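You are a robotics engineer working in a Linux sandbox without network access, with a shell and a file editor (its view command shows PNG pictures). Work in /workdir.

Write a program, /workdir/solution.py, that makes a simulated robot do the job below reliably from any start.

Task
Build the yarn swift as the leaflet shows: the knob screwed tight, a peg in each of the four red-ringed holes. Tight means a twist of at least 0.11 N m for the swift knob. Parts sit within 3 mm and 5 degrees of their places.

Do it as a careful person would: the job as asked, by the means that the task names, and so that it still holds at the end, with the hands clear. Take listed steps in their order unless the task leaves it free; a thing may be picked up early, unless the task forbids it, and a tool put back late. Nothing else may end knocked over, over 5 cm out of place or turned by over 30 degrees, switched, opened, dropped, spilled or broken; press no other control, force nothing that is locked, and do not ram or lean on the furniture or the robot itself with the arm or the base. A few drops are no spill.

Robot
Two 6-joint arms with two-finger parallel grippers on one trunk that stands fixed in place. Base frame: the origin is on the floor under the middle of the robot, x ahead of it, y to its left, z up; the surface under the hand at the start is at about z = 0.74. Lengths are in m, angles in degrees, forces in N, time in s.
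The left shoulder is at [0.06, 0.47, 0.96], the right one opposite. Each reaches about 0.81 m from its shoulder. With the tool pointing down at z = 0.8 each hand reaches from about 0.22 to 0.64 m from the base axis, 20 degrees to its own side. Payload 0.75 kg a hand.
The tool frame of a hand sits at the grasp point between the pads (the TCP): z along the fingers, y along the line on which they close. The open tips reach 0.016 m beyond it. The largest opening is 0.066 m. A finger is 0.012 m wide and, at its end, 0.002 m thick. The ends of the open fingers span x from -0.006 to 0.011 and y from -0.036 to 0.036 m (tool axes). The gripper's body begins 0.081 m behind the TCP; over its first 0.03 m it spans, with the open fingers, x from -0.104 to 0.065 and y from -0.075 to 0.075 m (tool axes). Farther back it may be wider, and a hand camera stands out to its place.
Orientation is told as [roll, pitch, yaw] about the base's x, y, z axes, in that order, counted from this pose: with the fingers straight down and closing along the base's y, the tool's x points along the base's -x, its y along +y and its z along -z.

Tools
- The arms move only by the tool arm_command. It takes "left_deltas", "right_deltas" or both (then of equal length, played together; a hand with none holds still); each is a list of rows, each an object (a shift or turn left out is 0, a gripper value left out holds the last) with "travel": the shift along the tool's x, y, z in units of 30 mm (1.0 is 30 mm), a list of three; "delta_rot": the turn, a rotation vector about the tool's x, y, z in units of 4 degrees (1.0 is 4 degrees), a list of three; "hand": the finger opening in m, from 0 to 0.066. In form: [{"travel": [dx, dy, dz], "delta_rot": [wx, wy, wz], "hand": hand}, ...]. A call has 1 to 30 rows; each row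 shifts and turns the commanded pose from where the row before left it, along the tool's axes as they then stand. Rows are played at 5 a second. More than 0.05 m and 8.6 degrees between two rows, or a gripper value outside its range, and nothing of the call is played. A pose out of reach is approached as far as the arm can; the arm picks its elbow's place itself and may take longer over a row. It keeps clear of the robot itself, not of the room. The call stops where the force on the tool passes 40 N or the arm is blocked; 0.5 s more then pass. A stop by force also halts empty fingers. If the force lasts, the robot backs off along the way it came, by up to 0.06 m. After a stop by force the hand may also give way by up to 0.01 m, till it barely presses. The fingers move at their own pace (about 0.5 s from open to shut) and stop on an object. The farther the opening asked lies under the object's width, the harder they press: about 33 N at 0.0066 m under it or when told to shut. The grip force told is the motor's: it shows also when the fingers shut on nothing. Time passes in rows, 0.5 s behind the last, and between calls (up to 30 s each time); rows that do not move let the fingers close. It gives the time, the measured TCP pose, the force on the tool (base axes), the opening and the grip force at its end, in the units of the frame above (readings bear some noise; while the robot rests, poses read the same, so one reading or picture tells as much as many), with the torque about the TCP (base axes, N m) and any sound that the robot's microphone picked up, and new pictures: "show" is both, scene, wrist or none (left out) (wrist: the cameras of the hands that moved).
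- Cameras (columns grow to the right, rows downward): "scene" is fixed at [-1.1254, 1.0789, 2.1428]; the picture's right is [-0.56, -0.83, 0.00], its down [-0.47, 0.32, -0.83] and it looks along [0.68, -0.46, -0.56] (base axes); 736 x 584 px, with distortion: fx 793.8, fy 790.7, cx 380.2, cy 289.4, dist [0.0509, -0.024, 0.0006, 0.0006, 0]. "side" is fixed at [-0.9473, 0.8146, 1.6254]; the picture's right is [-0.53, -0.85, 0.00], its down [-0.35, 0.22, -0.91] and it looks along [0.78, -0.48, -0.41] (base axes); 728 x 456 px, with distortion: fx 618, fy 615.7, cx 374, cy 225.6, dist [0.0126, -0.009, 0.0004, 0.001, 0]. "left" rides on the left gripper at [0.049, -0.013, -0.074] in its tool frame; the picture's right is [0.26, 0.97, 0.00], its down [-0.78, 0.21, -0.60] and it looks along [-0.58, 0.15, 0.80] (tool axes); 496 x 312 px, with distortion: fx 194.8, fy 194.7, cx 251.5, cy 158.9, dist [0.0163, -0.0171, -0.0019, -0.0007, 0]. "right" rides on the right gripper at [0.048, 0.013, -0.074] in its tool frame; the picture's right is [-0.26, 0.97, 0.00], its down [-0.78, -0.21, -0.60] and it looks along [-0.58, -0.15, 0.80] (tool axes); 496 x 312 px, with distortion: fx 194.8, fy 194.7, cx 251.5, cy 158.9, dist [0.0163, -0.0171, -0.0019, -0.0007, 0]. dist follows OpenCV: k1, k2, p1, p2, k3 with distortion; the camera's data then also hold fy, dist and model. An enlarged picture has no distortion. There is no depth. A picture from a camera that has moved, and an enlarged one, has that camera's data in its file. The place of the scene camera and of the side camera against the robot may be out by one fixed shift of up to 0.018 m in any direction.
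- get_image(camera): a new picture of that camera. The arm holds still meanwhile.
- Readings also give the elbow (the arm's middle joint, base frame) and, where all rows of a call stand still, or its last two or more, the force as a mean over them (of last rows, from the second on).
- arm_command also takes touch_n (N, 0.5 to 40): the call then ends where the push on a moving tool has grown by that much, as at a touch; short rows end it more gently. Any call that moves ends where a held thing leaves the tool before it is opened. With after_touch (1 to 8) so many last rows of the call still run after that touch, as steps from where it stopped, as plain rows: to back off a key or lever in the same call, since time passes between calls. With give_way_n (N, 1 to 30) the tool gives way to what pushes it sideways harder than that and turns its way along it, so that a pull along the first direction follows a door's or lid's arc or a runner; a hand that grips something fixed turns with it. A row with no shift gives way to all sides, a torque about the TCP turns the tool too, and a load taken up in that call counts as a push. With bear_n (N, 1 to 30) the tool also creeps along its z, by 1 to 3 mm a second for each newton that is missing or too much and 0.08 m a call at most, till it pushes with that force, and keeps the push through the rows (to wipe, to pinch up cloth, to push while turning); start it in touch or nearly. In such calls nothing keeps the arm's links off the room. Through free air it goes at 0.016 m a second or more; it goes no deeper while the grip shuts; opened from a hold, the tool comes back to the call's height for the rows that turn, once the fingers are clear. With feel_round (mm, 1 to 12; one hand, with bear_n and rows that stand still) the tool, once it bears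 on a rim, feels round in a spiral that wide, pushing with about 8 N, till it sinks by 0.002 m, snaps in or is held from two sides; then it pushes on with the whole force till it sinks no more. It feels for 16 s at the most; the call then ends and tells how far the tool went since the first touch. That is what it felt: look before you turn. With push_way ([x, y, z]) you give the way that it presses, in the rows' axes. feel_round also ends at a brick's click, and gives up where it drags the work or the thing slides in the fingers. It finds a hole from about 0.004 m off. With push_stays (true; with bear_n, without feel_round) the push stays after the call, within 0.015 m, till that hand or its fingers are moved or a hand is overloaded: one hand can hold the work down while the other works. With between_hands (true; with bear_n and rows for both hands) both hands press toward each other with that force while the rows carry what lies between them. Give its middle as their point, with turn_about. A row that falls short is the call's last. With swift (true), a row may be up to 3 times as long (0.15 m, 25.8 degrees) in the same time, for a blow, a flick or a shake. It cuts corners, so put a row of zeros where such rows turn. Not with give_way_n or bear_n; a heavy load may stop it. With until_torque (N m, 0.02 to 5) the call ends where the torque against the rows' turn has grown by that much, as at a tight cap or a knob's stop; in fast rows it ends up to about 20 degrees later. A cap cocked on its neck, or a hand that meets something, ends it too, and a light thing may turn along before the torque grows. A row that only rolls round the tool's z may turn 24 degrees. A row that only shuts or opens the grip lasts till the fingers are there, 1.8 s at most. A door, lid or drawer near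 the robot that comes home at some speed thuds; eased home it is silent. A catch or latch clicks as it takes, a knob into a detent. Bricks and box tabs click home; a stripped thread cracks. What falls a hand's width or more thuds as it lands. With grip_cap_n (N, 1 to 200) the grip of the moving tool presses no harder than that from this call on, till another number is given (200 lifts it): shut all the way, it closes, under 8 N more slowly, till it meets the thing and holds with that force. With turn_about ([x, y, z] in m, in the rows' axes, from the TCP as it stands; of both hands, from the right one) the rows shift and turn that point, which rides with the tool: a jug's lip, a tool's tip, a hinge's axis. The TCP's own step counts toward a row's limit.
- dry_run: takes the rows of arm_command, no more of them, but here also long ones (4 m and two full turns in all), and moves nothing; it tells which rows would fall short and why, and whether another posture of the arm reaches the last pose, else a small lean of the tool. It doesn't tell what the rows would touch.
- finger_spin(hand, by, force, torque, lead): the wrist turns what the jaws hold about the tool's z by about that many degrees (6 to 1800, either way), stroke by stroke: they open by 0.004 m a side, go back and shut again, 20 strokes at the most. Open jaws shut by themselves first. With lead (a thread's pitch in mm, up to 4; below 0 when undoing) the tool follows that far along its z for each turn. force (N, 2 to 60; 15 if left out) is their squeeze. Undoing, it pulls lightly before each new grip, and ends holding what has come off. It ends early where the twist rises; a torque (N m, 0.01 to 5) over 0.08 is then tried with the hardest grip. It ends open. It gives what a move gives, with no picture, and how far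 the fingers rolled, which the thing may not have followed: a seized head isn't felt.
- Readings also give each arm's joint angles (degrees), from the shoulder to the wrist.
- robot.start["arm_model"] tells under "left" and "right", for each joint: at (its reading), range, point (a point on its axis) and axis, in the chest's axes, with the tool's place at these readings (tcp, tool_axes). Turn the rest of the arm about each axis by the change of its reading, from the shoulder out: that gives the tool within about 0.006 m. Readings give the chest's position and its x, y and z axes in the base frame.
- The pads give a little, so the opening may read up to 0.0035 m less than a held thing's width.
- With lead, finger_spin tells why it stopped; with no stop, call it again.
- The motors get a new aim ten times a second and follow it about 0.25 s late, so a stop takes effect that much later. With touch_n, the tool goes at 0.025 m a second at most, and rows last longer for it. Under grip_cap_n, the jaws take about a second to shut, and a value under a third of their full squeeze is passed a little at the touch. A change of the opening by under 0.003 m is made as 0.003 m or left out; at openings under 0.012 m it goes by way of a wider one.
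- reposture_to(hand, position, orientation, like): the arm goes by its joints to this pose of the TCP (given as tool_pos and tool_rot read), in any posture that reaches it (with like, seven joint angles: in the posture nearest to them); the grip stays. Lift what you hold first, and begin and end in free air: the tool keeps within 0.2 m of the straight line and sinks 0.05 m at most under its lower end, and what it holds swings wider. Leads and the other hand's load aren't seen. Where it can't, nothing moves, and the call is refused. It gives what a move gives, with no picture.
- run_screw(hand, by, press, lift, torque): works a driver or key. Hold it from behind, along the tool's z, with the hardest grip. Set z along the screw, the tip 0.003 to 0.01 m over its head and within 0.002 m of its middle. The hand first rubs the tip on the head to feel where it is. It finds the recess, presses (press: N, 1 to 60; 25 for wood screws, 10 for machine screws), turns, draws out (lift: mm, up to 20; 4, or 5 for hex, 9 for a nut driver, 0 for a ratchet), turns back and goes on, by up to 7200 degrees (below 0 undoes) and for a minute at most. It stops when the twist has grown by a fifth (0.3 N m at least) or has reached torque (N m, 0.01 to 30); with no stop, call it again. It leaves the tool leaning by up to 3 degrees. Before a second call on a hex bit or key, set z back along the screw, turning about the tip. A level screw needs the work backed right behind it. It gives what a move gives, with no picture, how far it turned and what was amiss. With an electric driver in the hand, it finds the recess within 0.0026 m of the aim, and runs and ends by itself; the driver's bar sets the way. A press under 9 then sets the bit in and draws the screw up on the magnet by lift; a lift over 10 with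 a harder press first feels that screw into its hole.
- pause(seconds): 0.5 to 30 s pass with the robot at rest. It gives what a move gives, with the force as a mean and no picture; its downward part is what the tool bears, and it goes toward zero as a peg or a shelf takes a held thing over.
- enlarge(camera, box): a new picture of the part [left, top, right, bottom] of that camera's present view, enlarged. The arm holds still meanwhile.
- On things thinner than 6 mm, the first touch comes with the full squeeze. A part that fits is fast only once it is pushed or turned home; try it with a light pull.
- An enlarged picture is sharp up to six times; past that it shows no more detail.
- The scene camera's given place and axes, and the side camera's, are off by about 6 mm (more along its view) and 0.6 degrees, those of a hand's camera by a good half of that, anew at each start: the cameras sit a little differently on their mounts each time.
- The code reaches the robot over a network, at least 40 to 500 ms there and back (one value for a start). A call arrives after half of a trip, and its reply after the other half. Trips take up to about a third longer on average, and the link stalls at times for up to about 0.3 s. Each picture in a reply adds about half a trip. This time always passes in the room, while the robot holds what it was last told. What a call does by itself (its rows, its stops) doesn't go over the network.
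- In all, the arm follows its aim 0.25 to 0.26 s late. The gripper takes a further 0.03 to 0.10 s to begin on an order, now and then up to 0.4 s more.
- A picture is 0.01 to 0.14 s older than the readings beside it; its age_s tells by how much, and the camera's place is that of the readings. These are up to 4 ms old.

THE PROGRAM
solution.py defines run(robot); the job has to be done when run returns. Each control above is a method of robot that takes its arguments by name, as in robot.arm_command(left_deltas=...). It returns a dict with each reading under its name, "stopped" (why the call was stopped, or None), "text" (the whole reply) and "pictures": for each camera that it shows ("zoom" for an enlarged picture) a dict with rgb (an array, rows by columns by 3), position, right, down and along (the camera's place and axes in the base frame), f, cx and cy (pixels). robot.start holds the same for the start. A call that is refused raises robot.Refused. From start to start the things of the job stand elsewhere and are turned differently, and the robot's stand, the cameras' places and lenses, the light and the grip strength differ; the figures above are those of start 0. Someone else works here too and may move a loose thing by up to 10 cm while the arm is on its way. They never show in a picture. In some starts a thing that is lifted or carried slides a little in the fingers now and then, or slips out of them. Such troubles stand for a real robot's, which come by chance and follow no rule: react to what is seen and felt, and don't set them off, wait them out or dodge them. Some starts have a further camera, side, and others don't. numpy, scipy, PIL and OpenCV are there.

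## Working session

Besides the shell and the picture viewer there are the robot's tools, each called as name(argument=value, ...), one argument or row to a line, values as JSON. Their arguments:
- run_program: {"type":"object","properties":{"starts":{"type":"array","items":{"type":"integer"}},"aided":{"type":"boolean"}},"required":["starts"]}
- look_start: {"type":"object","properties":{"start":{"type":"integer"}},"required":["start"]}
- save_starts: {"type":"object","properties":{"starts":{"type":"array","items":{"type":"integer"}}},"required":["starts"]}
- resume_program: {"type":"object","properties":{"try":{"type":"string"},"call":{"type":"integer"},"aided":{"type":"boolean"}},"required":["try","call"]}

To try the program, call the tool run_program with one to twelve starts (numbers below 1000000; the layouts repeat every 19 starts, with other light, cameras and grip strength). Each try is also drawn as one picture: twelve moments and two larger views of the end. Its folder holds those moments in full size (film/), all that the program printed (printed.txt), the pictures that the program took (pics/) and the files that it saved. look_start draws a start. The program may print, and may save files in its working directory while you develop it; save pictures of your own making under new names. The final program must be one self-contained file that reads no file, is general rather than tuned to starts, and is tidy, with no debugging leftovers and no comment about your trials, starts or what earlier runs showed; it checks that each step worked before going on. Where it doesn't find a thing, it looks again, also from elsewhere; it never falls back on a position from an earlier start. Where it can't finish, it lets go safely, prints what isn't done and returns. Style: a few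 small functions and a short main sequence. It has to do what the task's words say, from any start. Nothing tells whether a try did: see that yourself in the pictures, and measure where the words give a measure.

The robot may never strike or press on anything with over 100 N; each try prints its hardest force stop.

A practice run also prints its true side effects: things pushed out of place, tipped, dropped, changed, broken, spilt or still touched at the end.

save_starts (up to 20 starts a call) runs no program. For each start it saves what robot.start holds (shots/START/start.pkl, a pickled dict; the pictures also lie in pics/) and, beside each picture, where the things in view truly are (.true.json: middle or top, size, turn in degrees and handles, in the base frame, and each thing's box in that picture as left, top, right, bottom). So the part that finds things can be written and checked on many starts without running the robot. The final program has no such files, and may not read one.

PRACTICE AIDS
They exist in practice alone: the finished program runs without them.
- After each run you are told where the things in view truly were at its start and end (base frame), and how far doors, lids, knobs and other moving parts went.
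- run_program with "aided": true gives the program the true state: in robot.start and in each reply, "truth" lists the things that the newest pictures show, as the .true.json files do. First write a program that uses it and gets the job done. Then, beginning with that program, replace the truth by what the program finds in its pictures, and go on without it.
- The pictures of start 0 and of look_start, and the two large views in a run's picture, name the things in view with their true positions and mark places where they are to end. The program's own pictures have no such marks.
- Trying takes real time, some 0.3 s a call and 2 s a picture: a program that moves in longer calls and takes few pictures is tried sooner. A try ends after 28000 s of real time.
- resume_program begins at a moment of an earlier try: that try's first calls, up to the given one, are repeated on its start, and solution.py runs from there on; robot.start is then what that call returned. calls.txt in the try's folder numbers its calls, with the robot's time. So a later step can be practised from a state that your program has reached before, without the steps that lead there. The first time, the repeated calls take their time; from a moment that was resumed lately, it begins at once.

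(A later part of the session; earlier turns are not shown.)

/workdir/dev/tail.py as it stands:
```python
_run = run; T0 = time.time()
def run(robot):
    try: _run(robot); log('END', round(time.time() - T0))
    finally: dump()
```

```bash
cd /workdir; ls; ls dev runs; wc -l dev/core.py dev/main.py dev/tail.py dev/tools.py
```

```text
dev
pics
runs
shots
solution.py
start0
dev:
an1.py
an10.py
an2.py
an3.py
an4.py
an5.py
an6.py
an7.py
an8.py
an9.py
build.sh
core.py
core_v1.py
core_v2.py
fits006.pkl
head0.py
head1.py
kin.py
lay.py
main.py
main_v2.py
mock.py
mock2.py
off.py
ov.py
sheet.py
show.py
st.py
state.py
t1.py
t2.py
t3.py
tail.py
tools.py
vis0.py
watchdog.py
x1.py
x2.py
x3.py
x4.py

runs:
002_start10
002_start8
003_start8
004_start8
005_start8
006_start10
006_start13
006_start7
006_start8
007_start1
007_start8
008_start0
008_start16
008_start2
008_start7
009_start14
009_start5
009_start9
010_start14
010_start9
011_start8
012_start0
012_start14
013_start14
013_start16
014_start14
014_start16
015_start14
  503 dev/core.py
  444 dev/main.py
    4 dev/tail.py
   22 dev/tools.py
  973 total
```

```bash
cd /workdir; cat dev/core.py
```

```text
"""Builds the yarn swift: collar, pale arm, dark arm, knob, four pegs."""
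from contextlib import suppress
from itertools import product

import cv2
import numpy as np
from scipy.optimize import least_squares
from scipy.spatial.transform import Rotation

BENCH = 0.74
DEG = np.pi / 180
OPEN = 0.066
REACH = 0.578           # shoulder to wrist, a little short of a straight arm
HAND = 0.2              # wrist to grasp point
JOINTS = [0, 1, 3, 4, 5, 6]
WIGGLE = np.sin(np.outer(np.arange(1, 25) * np.pi / 12, (2, 3, 0)))
LIFT = np.radians([0, -1.9, -0.85, 0, 0.25, 0])     # how far the command leads the joints on the way up


class Trouble(Exception):
    """A step could not be done."""


# ---------------------------------------------------------------- geometry

def frame(pos=(0, 0, 0), turn=(0, 0, 0)):
    T = np.eye(4)
    T[:3, :3], T[:3, 3] = cv2.Rodrigues(np.array(turn, float))[0], pos
    return T


def upright(pos=(0, 0, 0), yaw=0.0):
    return frame(pos, (0, 0, yaw))


def pointing(pos, yaw, lean=0.0):
    """Tool pose with the fingers down, leaning towards the direction `yaw`."""
    return upright(pos, yaw) @ frame(turn=(0, -lean, 0)) @ np.diag([-1., 1, -1, 1])


def between(A, B):
    """Shift and rotation vector that take pose A to pose B, in A's axes."""
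    D = np.linalg.inv(A) @ B
    sine = (D[[2, 0, 1], [1, 2, 0]] - D[[1, 2, 0], [2, 0, 1]]) / 2
    angle = np.arctan2(np.linalg.norm(sine), (np.trace(D) - 2) / 2)
    return np.r_[D[:3, 3], sine / np.sinc(angle / np.pi)]


def place(T, points):
    return np.asarray(points) @ T[..., :3, :3].swapaxes(-1, -2) + T[..., None, :3, 3]


def unit(v):
    return v / (np.linalg.norm(v, axis=-1, keepdims=True) + 1e-12)


def heading(T):
    return np.arctan2(-T[0, 1], T[1, 1])


def wrap(angle, period=2 * np.pi):
    return (angle + period / 2) % period - period / 2


def grid(span, step, length=0.0):
    """Level shifts that cover a square of half-width `span`, drawn out along x by `length`."""
    xs, ys = (np.arange(-round(half / step), round(half / step) + 1) * step for half in (span + length, span))
    return np.array([(x, y, 0) for x in xs for y in ys])


def raised(T, height):
    return frame((0, 0, height)) @ T


def turns(T, degrees):
    return [T @ upright(yaw=angle * DEG) for angle in degrees]


def facing(T, yaw, period):
    """T turned by a whole number of periods so that it heads nearest to `yaw`."""
    return upright(T[:3, 3], yaw + wrap(heading(T) - yaw, period))


# ------------------------------------------------------------------ vision

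def ring(radius, z, x=0.0, count=48):
    a = np.arange(count) * 2 * np.pi / count
    return np.c_[x + radius * np.cos(a), radius * np.sin(a), np.full(count, z)]


def block(low, high, radius=0.0):
    """Corner points of a box with rounded edges."""
    low, high = np.array(low), np.array(high)
    signs, ball = np.array(list(product((-1, 1), repeat=3))), unit(np.array(list(product(range(3), repeat=3))[1:]))
    return np.unique((signs[:, None] * ((high - low) / 2 + radius * (ball - 1))).reshape(-1, 3), axis=0) + (low + high) / 2


def ramp(value, zero, one):
    return np.clip((value - zero) / (one - zero), 0, 1)


class Shape:
    """A part as the camera sees it: its colour, convex solids, and the rims of holes and such."""

    def __init__(self, name, tint, solids, marks=(), width=0.0, sway=0):
        self.name, self.tint, self.solids, self.marks = name, tint, solids, list(marks)
        self.width, self.sway = width, sway     # between the fingers; degrees that it may tip there

    def outline(self, eye, step, marks=True):
        """Points on the edges seen from `eye`, and the way into the material at each."""
        loops = []
        for solid in self.solids:
            ahead = unit(np.clip(eye, solid.min(axis=0), solid.max(axis=0)) - eye)
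            right = unit(np.cross(ahead, (0.3, 0.9, 0.01)))
            seen = (solid - eye) @ np.array([right, np.cross(right, ahead), ahead]).T
            loops.append(solid[cv2.convexHull(np.float32(seen[:, :2] / seen[:, 2:]), returnPoints=False)[:, 0]])
        cones = [unit(np.cross(eye - loop, np.roll(loop, -1, 0) - loop)) for loop in loops]
        points, ways = [], []
        for k, loop in enumerate(loops + marks * self.marks):
            sides = np.roll(loop, -1, 0) - loop
            ends = np.r_[0, np.cumsum(np.linalg.norm(sides, axis=1))]
            at = np.arange(step / 2, ends[-1], step)
            i = np.searchsorted(ends, at) - 1
            on = loop[i] + unit(sides[i]) * (at - ends[i])[:, None]
            bare = np.ones(len(on), bool)
            for cone in cones[:k] + cones[k + 1:] if k < len(cones) else []:
                bare &= ((on - eye) @ cone.T).min(axis=1) < 0
            points.append(on[bare])
            ways.append(unit(np.cross(eye - on, sides[i]))[bare])
        return np.vstack(points), np.vstack(ways)


def brown(light, red, blue):
    return ramp(red, 0.0, 0.08) * ramp(light, -0.1, -0.35) * ramp(light, -1.9, -1.5)


def blond(light, red, blue):
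    return ramp(blue, 0.27, 0.19) * ramp(red, 0.02, -0.04) * ramp(light, -0.15, 0.1)


def grey(light, red, blue):
    return ramp(blue, 0.14, 0.26) * ramp(red, 0.0, -0.1)


def white(light, red, blue):
    return grey(light, red, blue) * ramp(light, -0.2, 0.05)


def black(light, red, blue):
    return -2 * light


def scarlet(light, red, blue):
    return ramp(red, 0.15, 0.45)


def turned(*profile):
    return np.vstack([ring(radius, z) for radius, z in profile])


def crossed(parts):
    return parts + [place(upright(yaw=90 * DEG), part) for part in parts]


HOLES = [ring(radius, 0.016, side * x) for side in (-1, 1)
         for radius, x in ((0.005, 0.11), (0.005, 0.15), (0.0105, 0.15), (0.005, 0.19))]
NOTCH = np.array([(0.0144, -0.014, 0.008), (0.0144, 0.014, 0.008), (0.0144, 0.014, 0.016), (0.0144, -0.014, 0.016)])
FOOT = Shape('foot', brown, crossed([block((-0.14, -0.02, 0), (0.14, 0.02, 0.022), 0.0045)]))
COLLAR = Shape('collar', white, [turned((0.018, 0), (0.018, 0.02))], [ring(0.018, 0.02), ring(0.0049, 0.02)], 0.036)
PALE = Shape('pale arm', blond, [block((x0, -0.014, 0), (x1, 0.014, z), 0.001) for x0, x1, z in (
    (-0.22, -0.0144, 0.016), (-0.02, 0.02, 0.008), (0.0144, 0.22, 0.016))], HOLES + [ring(0.0049, 0.008), NOTCH], 0.028, 12)
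DARK = Shape('dark arm', brown, [block((-0.22, -0.014, 0), (0.22, 0.014, 0.016), 0.001)], HOLES + [ring(0.0049, 0.016)], 0.028, 12)
SWIFT = Shape('swift', None, crossed(DARK.solids), crossed(HOLES))
KNOB = Shape('knob', black, [turned((0.0154, 0), (0.0154, 0.02), (0.0137, 0.022))], [], 0.032)
SEATED_PEG = Shape('peg', None, [turned((0.008, 0.014), (0.008, 0.082), (0.0056, 0.087)),
                                 turned((0.0056, 0.087), (0.0086, 0.095), (0.0086, 0.101), (0.0036, 0.106))])
PEG = Shape('peg', None, SEATED_PEG.solids + [turned((0.0038, 0), (0.0049, 0.0012), (0.0049, 0.014))], [], 0.016, 3)
RING = Shape('red ring', scarlet, [ring(0.0105, 0)], [ring(0.007, 0), ring(0.005, 0)])
TRAY = Shape('peg tray', grey, [block((-0.124, -0.079, 0.006), (0.124, 0.079, 0.009))])


def fingers(opening):
    """Two convex solids that enclose the fingers, in the tool's frame."""
    finger = np.array([(-0.003, 0, 0.018), (0.008, 0, 0.018), (0.008, 0.002, 0.018), (0.016, 0.05, -0.042),
                       (0.021, 0.008, -0.06), (-0.03, 0.008, -0.06), (-0.03, 0.09, -0.06)])
    return [(finger + (0, opening / 2, 0)) * (1, side, 1) for side in (-1, 1)]


def camera_pose(picture):
    T = frame(picture['position'])
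    T[:3, :3] = np.array([picture['right'], picture['down'], picture['along']]).T
    return T


class View:
    """An undistorted hand-camera picture, with the camera's and the tool's pose."""

    def __init__(self, picture, joints, tool, camera, bench=None):
        self.joints, self.tool, self.camera = joints, tool, camera
        self.lens = np.array([[picture['f'], 0, picture['cx']],
                              [0, picture.get('fy', picture['f']), picture['cy']], [0, 0, 1]])
        self.rgb = cv2.undistort(picture['rgb'], self.lens, np.array(picture.get('dist', np.zeros(5))))
        self.free = np.ones(self.rgb.shape[:2], np.uint8)
        hsv = cv2.cvtColor(self.rgb, cv2.COLOR_RGB2HSV)
        self.bench = np.median(self.rgb[(hsv[..., 1] > 50) & (hsv[..., 2] > 70)], axis=0) if bench is None else bench

    def tinted(self, tint):
        """How far each pixel has a certain colour, judged against the bench."""
        r, g, b = np.moveaxis(np.log((cv2.GaussianBlur(self.rgb, (0, 0), 0.8) + 2.0) / self.bench), 2, 0)
        return tint(g, r - g, b - g)

    def colour(self, tint, points):
        """How far the points in view have that colour, on average."""
        values = self.sample(self.tinted(tint), self.pixels(points))
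        return np.nansum(values) / max(np.isfinite(values).sum(), 1)

    def pixels(self, points):
        seen = place(np.linalg.inv(self.camera), points) @ self.lens.T
        return seen[..., :2] / np.maximum(seen[..., 2:], 1e-3)

    def hide(self, points):
        """Leaves out the part of the picture that a convex solid covers."""
        ahead = place(np.linalg.inv(self.camera), points)[:, 2] > 0.005
        if ahead.any():
            hull = cv2.convexHull(self.pixels(points[ahead]).astype(np.int32))
            cv2.fillConvexPoly(self.free, hull, 0)

    def sample(self, image, pixels):
        """The image at these pixels; nan where it is hidden or outside."""
        image = np.where(self.free[..., None], np.atleast_3d(image), np.nan).astype(np.float32)
        u = pixels.reshape(len(pixels), -1, 2).astype(np.float32)
        return cv2.remap(image, u, None, cv2.INTER_LINEAR, borderValue=[np.nan] * 4).reshape(*pixels.shape[:-1], -1)

    def eye(self, T):
        return (np.linalg.inv(T) @ self.camera)[:3, 3]

    def search(self, shape, poses, shifts, step, by_colour=True):
        """Of all `poses` moved by all `shifts`, the one whose outline stands out best, and its score (0 to 1)."""
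        image, best = self.tinted(shape.tint) if by_colour else np.log(self.rgb + 10.0), (-1.0, None)
        for T in poses:
            points, ways = shape.outline(self.eye(T), 2 * step, not by_colour)
            inner, outer = (self.sample(image, self.pixels(place(T, points + side * step * ways) + shifts[:, None]))
                            for side in (1, -1))
            contrast = 2 * (inner - outer)[..., 0] if by_colour else 4 * np.linalg.norm(inner - outer, axis=2)
            scores = np.nan_to_num(np.tanh(contrast)).mean(axis=1)
            if scores.max() > best[0]:
                best = (scores.max(), frame(shifts[scores.argmax()]) @ T)
        return best

    def edges(self, shape, T, window, tint=None):
        """Outline points that have an edge within `window` pixels: point, edge pixel, edge normal."""
        eye = self.eye(T)
        points, ways = shape.outline(eye, 1.5 * np.linalg.norm(eye) / self.lens[0, 0], tint is None)
        at = self.pixels(place(T, points))
        along = unit(self.pixels(place(T, points + 1e-4 * np.cross(ways, eye - points))) - at)
        normal = along[:, ::-1] * (1, -1)
        normal *= np.sign(((self.pixels(place(T, points + 1e-4 * ways)) - at) * normal).sum(1))[:, None]
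        steps = np.arange(-window - 3, window + 3.1, 0.5)
        grid = at[:, None, None] + steps[:, None, None] * normal[:, None, None] + [[-1], [0], [1]] * along[:, None, None]
        colour = np.log(self.sample(self.rgb, grid).mean(axis=2) + 10)
        slope = np.nan_to_num(np.linalg.norm(colour[:, 4:-8] - colour[:, 8:-4], axis=2))
        before, here, after = slope[:, :-2], slope[:, 1:-1], slope[:, 2:]
        strength = here * (here >= before) * (here > after) * (before * after > 0)
        if tint is not None:
            inside = self.sample(tint, grid).mean(axis=(2, 3))
            strength *= (inside[:, 13:-1] * (1 - inside[:, 1:-13]) > 0.3)
        found = (strength.max(axis=1) > 0.06) & np.isfinite(colour[:, len(steps) // 2, 0])
        pick = np.arange(len(at)), (strength * np.exp(-(steps[7:-7] / window) ** 2)).argmax(axis=1)
        offset = steps[7:][pick[1]] + 0.25 * (before - after)[pick] / np.minimum((before - 2 * here + after)[pick], -1e-6)
        return points[found], (at + offset[:, None] * normal)[found], normal[found]

    def fit(self, shape, start, slack, windows=(6, 4, 3, 2, 2), by_colour=False):
        """Pulls the outline onto the picture's edges; `slack` is how far `start` may be out, along and about its axes.

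        Returns the pose and the share of the outline in view that lies on an edge."""
        x, slack, tint = np.zeros(6), np.array(slack, float), self.tinted(shape.tint) if by_colour else None

        def misses(x):
            return ((self.pixels(place(start @ frame(x[:3], x[3:]), points)) - pixels) * normal).sum(axis=1)

        for window in windows:
            points, pixels, normal = self.edges(shape, start @ frame(x[:3], x[3:]), window, tint)
            for _ in range(4):
                miss = misses(x)
                slopes = np.array([misses(x + 1e-6 * e) - miss for e in np.eye(6)]) / 1e-6
                weighted = slopes / (1 + (4 * miss / window) ** 2)
                x -= np.linalg.solve(weighted @ slopes.T + np.diag(slack ** -2), weighted @ miss + x / slack ** 2)
        T = start @ frame(x[:3], x[3:])
        outline = shape.outline(self.eye(T), 1.5 * np.linalg.norm(self.eye(T)) / self.lens[0, 0], not by_colour)[0]
        in_view = np.isfinite(self.sample(self.free, self.pixels(place(T, outline)))).sum()
        return T, (np.abs(misses(x)) < 0.6).sum() / max(in_view, len(outline) / 5)


# -------------------------------------------------------------------- arms

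class Arm:
    """One arm. Poses are true ones: the readings corrected by the calibrated joint offsets."""

    def __init__(self, robot, side):
        self.robot, self.side, self.sign = robot, side, 1 if side == 'right' else -1
        model, chest = robot.start['arm_model'][side], np.array(robot.start['chest position'])
        self.zero = np.radians(model['at'])[JOINTS]
        self.points, self.axes = np.array(model['point'])[JOINTS] + chest, unit(np.array(model['axis'])[JOINTS])
        self.home = frame(model['tcp'] + chest, cv2.Rodrigues(np.array(model['tool_axes']).T)[0][:, 0])
        self.shoulder = self.points[1]
        self.offsets, self.sightings = np.zeros(6), []
        self.reply, self.aim, self.bench, self.parked = robot.start, None, None, False
        self.foot = None                                # where this arm last saw the foot
        self.load = self.held = self.origin = None      # the part in the hand, its pose there, where it came from
        self.told_mount = np.linalg.inv(self.reading()) @ camera_pose(robot.start['pictures'][side])
        self.mount = self.told_mount

    def forward(self, q):
        """Tool pose at the joint angles q, and its derivative in the tool's axes."""
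        T, axes, points = np.eye(4), [], []
        for axis, point, angle in zip(self.axes, self.points, q - self.zero):
            axes.append(T[:3, :3] @ axis)
            points.append(T[:3, :3] @ point + T[:3, 3])
            T = T @ frame(point, axis * angle) @ frame(-point)
        T = T @ self.home
        return T, np.c_[np.cross(axes, T[:3, 3] - points) @ T[:3, :3], axes @ T[:3, :3]].T

    def inverse(self, T):
        bearing = self.bearing(T[:3, 3] - HAND * T[:3, 2])
        q = np.array([self.sign * bearing, 0.5, 1.3, 0, 1.3, wrap(self.sign * (bearing - heading(T)))])
        for _ in range(30):
            here, slopes = self.forward(q)
            miss = between(here, T)
            if np.abs(miss).max() < 1e-7:
                return q
            q = q + np.clip(np.linalg.solve(slopes, miss), -0.4, 0.4)
        raise Trouble(f'the {self.side} arm cannot reach {np.round(T[:3, 3], 2)}')

    def bearing(self, point):
        return np.arctan2(point[1] - self.shoulder[1], point[0] - self.shoulder[0])

    def reaches(self, T):
        return np.linalg.norm(T[:3, 3] - HAND * T[:3, 2] - self.shoulder) < REACH

    def reading(self):
        roll, pitch, yaw = np.radians(self.reply[self.side + '_tool_rot'])
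        return (upright(self.reply[self.side + '_tool_pos'], yaw) @ frame(turn=(0, pitch, 0))
                @ frame(turn=(roll, 0, 0)) @ pointing((0, 0, 0), 0))

    def pose(self):
        return self.forward(self.inverse(self.reading()) + self.offsets)[0]

    def commanded(self):
        return self.forward(self.aim + self.offsets)[0]

    def push(self):
        return self.reply[self.side + '_force'][2]

    def twist(self):
        return self.reply[self.side + '_wrist_torque'][2]

    def opening(self):
        return self.reply[self.side + '_opening']

    def call(self, control, **arguments):
        """Uses one of the robot's controls and tells why it stopped, if it did."""
        try:
            self.reply, self.parked = getattr(self.robot, control)(**arguments), False
        except self.robot.Refused as refusal:
            raise Trouble(f'the {self.side} arm refused: {refusal}')
        if self.reply['stopped']:
            self.aim = self.inverse(self.reading())
        return self.reply['stopped']

    def reposture(self, q):
        """Goes to the joint angles q, which also sets the commanded pose anew."""
        T, like = self.forward(q)[0], np.zeros(7)
        like[JOINTS] = np.degrees(q)
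        angles = Rotation.from_matrix((T @ pointing((0, 0, 0), 0))[:3, :3]).as_euler('xyz', degrees=True)
        if self.call('reposture_to', hand=self.side, position=T[:3, 3].tolist(),
                     orientation=angles.tolist(), like=like.tolist()):
            raise Trouble(f'the {self.side} arm {self.reply["stopped"]}')
        self.aim = q

    def park(self):
        if not self.parked:
            if self.aim is not None:
                self.go(self.within_reach(raised(self.commanded(), max(0.99 - self.commanded()[2, 3], 0))), hand=OPEN)
            self.reposture(self.inverse(pointing((0.3, -0.55 * self.sign, 1.02), 0)))
            self.parked = True

    def play(self, path, hand=None):
        """Commands the joint angles in `path`, one row each, and lets the arm come to rest."""
        poses = [self.forward(q)[0] for q in [self.aim, *path]]
        steps = [between(a, b) for a, b in zip(poses, poses[1:])] + [np.zeros(6)] * 2
        rows = [{'travel': (s[:3] / 0.03).tolist(), 'delta_rot': (s[3:] / (4 * DEG)).tolist()} for s in steps]
        if hand is not None:
            rows[0]['hand'] = hand
        for i in range(0, len(rows), 30):
            if self.call('arm_command', **{self.side + '_deltas': rows[i:i + 30]}):
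                raise Trouble(f'the {self.side} arm {self.reply["stopped"]}')
        self.aim = [self.aim, *path][-1]

    def roll(self, angle, **limits):
        """Turns the last joint to `angle`, and tells whether something stopped it."""
        by = (angle - self.aim[5]) / DEG
        count = int(abs(by) / 23) + 1
        self.aim = np.r_[self.aim[:5], angle]
        rows = [{'delta_rot': [0, 0, by / count / 4]}] * count + [{}]
        return self.call('arm_command', **{self.side + '_deltas': rows}, **limits)

    def go(self, *goals, step=0.025, hand=None):
        """Moves through the goals on straight lines, `step` metres a row."""
        path = [self.aim]
        for goal in goals:
            q0, q1 = path[-1], self.inverse(goal) - self.offsets
            p0, p1 = self.forward(q0)[0][:3, 3], self.forward(q1)[0][:3, 3]
            turn = np.abs(q1 - q0)[[0, 3, 4, 5]].sum()
            count = int(max(np.linalg.norm(p1 - p0), 0.2 * turn) / step) + 1
            for share in np.arange(1, count + 1) / count:
                T = self.forward(q0 + share * (q1 - q0))[0]
                T[:3, 3] = p0 + share * (p1 - p0)
                path.append(self.inverse(T))
        self.play(path[1:], hand)

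    def within_reach(self, T):
        """T, drawn level towards the shoulder as far as need be."""
        wrist = T[:3, 3] - HAND * T[:3, 2] - self.shoulder
        excess = np.linalg.norm(wrist[:2]) - np.sqrt(REACH ** 2 - wrist[2] ** 2)
        return frame(-max(excess, 0) * unit(wrist * (1, 1, 0))) @ T

    def travel(self, *goals, height=0.94, hand=None):
        """Goes to the last goal by way of the others, crossing at `height` or above."""
        high = [raised(T, max(height - T[2, 3], 0)) for T in (self.commanded(), *goals)]
        self.go(*map(self.within_reach, high), goals[-1], hand=hand)

    def rise(self, height):
        """Lifts straight up, having first taken up the joints' friction."""
        self.play([self.inverse(self.reading()) + LIFT])
        self.go(raised(self.commanded(), height), step=0.006)

    def lower(self, goal, held=np.eye(4), mouth=0.0, care=0.0005, wiggles=0, push=3.0, home=0.003):
        """Sinks the hand's load onto `goal`, steering by the readings, and returns the height that is left.

        It is lined up to within `care` before it passes the height `mouth`. Where it bears
        `push` newtons while still more than `home` too high, it is wiggled, ever wider."""
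        aim, free, patience = between(goal, self.commanded() @ held), [2.0], 14
        widths = list(np.linspace(0.003, 0.006, wiggles))
        for _ in range(80):
            off, figure = between(goal, self.pose() @ held), np.zeros((1, 3))
            gap, miss = off[2] - mouth, np.linalg.norm(off[:2])
            blocked = gap < 0.016 and self.push() > max(np.median(free), 2) + push
            if off[2] < 0.0005 or self.push() > 16 or blocked and (off[2] < home or not widths):
                break
            if blocked:
                figure = widths.pop(0) * WIGGLE
            elif gap > 0 and len(widths) == wiggles:
                free.append(self.push())
                aim -= off * (0.7, 0.7, 0, 0.4, 0.4, 0.5)
                if miss > care + 0.1 * max(gap - 0.003, 0) and patience:
                    patience -= 1
                    aim[:2] -= 0.0003 * unit(off[:2])
                else:
                    aim[2] -= np.clip(gap / 4, 0.002, 0.012)
            else:
                aim[2] -= 0.002
            self.play([self.inverse(goal @ frame(aim[:3] + shift, aim[3:]) @ np.linalg.inv(held)) - self.offsets
                       for shift in figure])
        return off[2]

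    def look(self):
        picture = self.robot.get_image(camera=self.side)['pictures'][self.side]
        q = self.inverse(camera_pose(picture) @ np.linalg.inv(self.told_mount))
        tool = self.forward(q + self.offsets)[0]
        view = View(picture, q, tool, tool @ self.mount, self.bench)
        self.bench = view.bench
        for finger in fingers(self.opening()):
            view.hide(place(tool, finger))
        return view

    def look_at(self, point, distance, swing=0.0, lean=0.0):
        """Brings `point` into the free upper part of the picture, leaning further where it must, and looks."""
        sight = distance * unit(np.array([-0.3, -0.1 * self.sign, 0.95])) + self.mount[:3, 3]
        for extra in np.arange(0, 50, 3) * DEG:
            T = pointing(point, self.bearing(point), lean + extra) @ upright(yaw=swing) @ frame(-sight)
            if self.reaches(T):
                break
        self.travel(T, height=T[2, 3], hand=OPEN)
        return self.look()

    def calibrate(self):
        """Finds the joint offsets and the camera's mount that explain all sightings of the foot; returns the misfit."""
        def unpack(x):
            return x[:6], self.told_mount @ frame(x[6:9], x[9:12]), upright((x[12], x[13], BENCH), x[14])

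        def misses(x):
            offsets, mount, foot = unpack(x)
            each = [between(foot, self.forward(q + offsets)[0] @ mount @ seen) for q, seen in self.sightings]
            return np.r_[(np.array(each) / [5e-4, 5e-4, 1e-3, 0.008, 0.008, 0.004]).ravel(),
                         x[:12] / ([0.04] * 3 + [0.07] * 3 + [0.005] * 3 + [0.008] * 3),
                         between(told, self.forward(first + offsets)[0])[:3] / 0.005]

        first, seen = self.sightings[0]
        told = self.forward(first)[0]
        foot = told @ self.told_mount @ seen
        solved = least_squares(misses, np.r_[np.zeros(12), foot[:2, 3], heading(foot)], loss='soft_l1', x_scale=0.01)
        self.offsets, self.mount, self.foot = unpack(solved.x)
        return solved.cost
```

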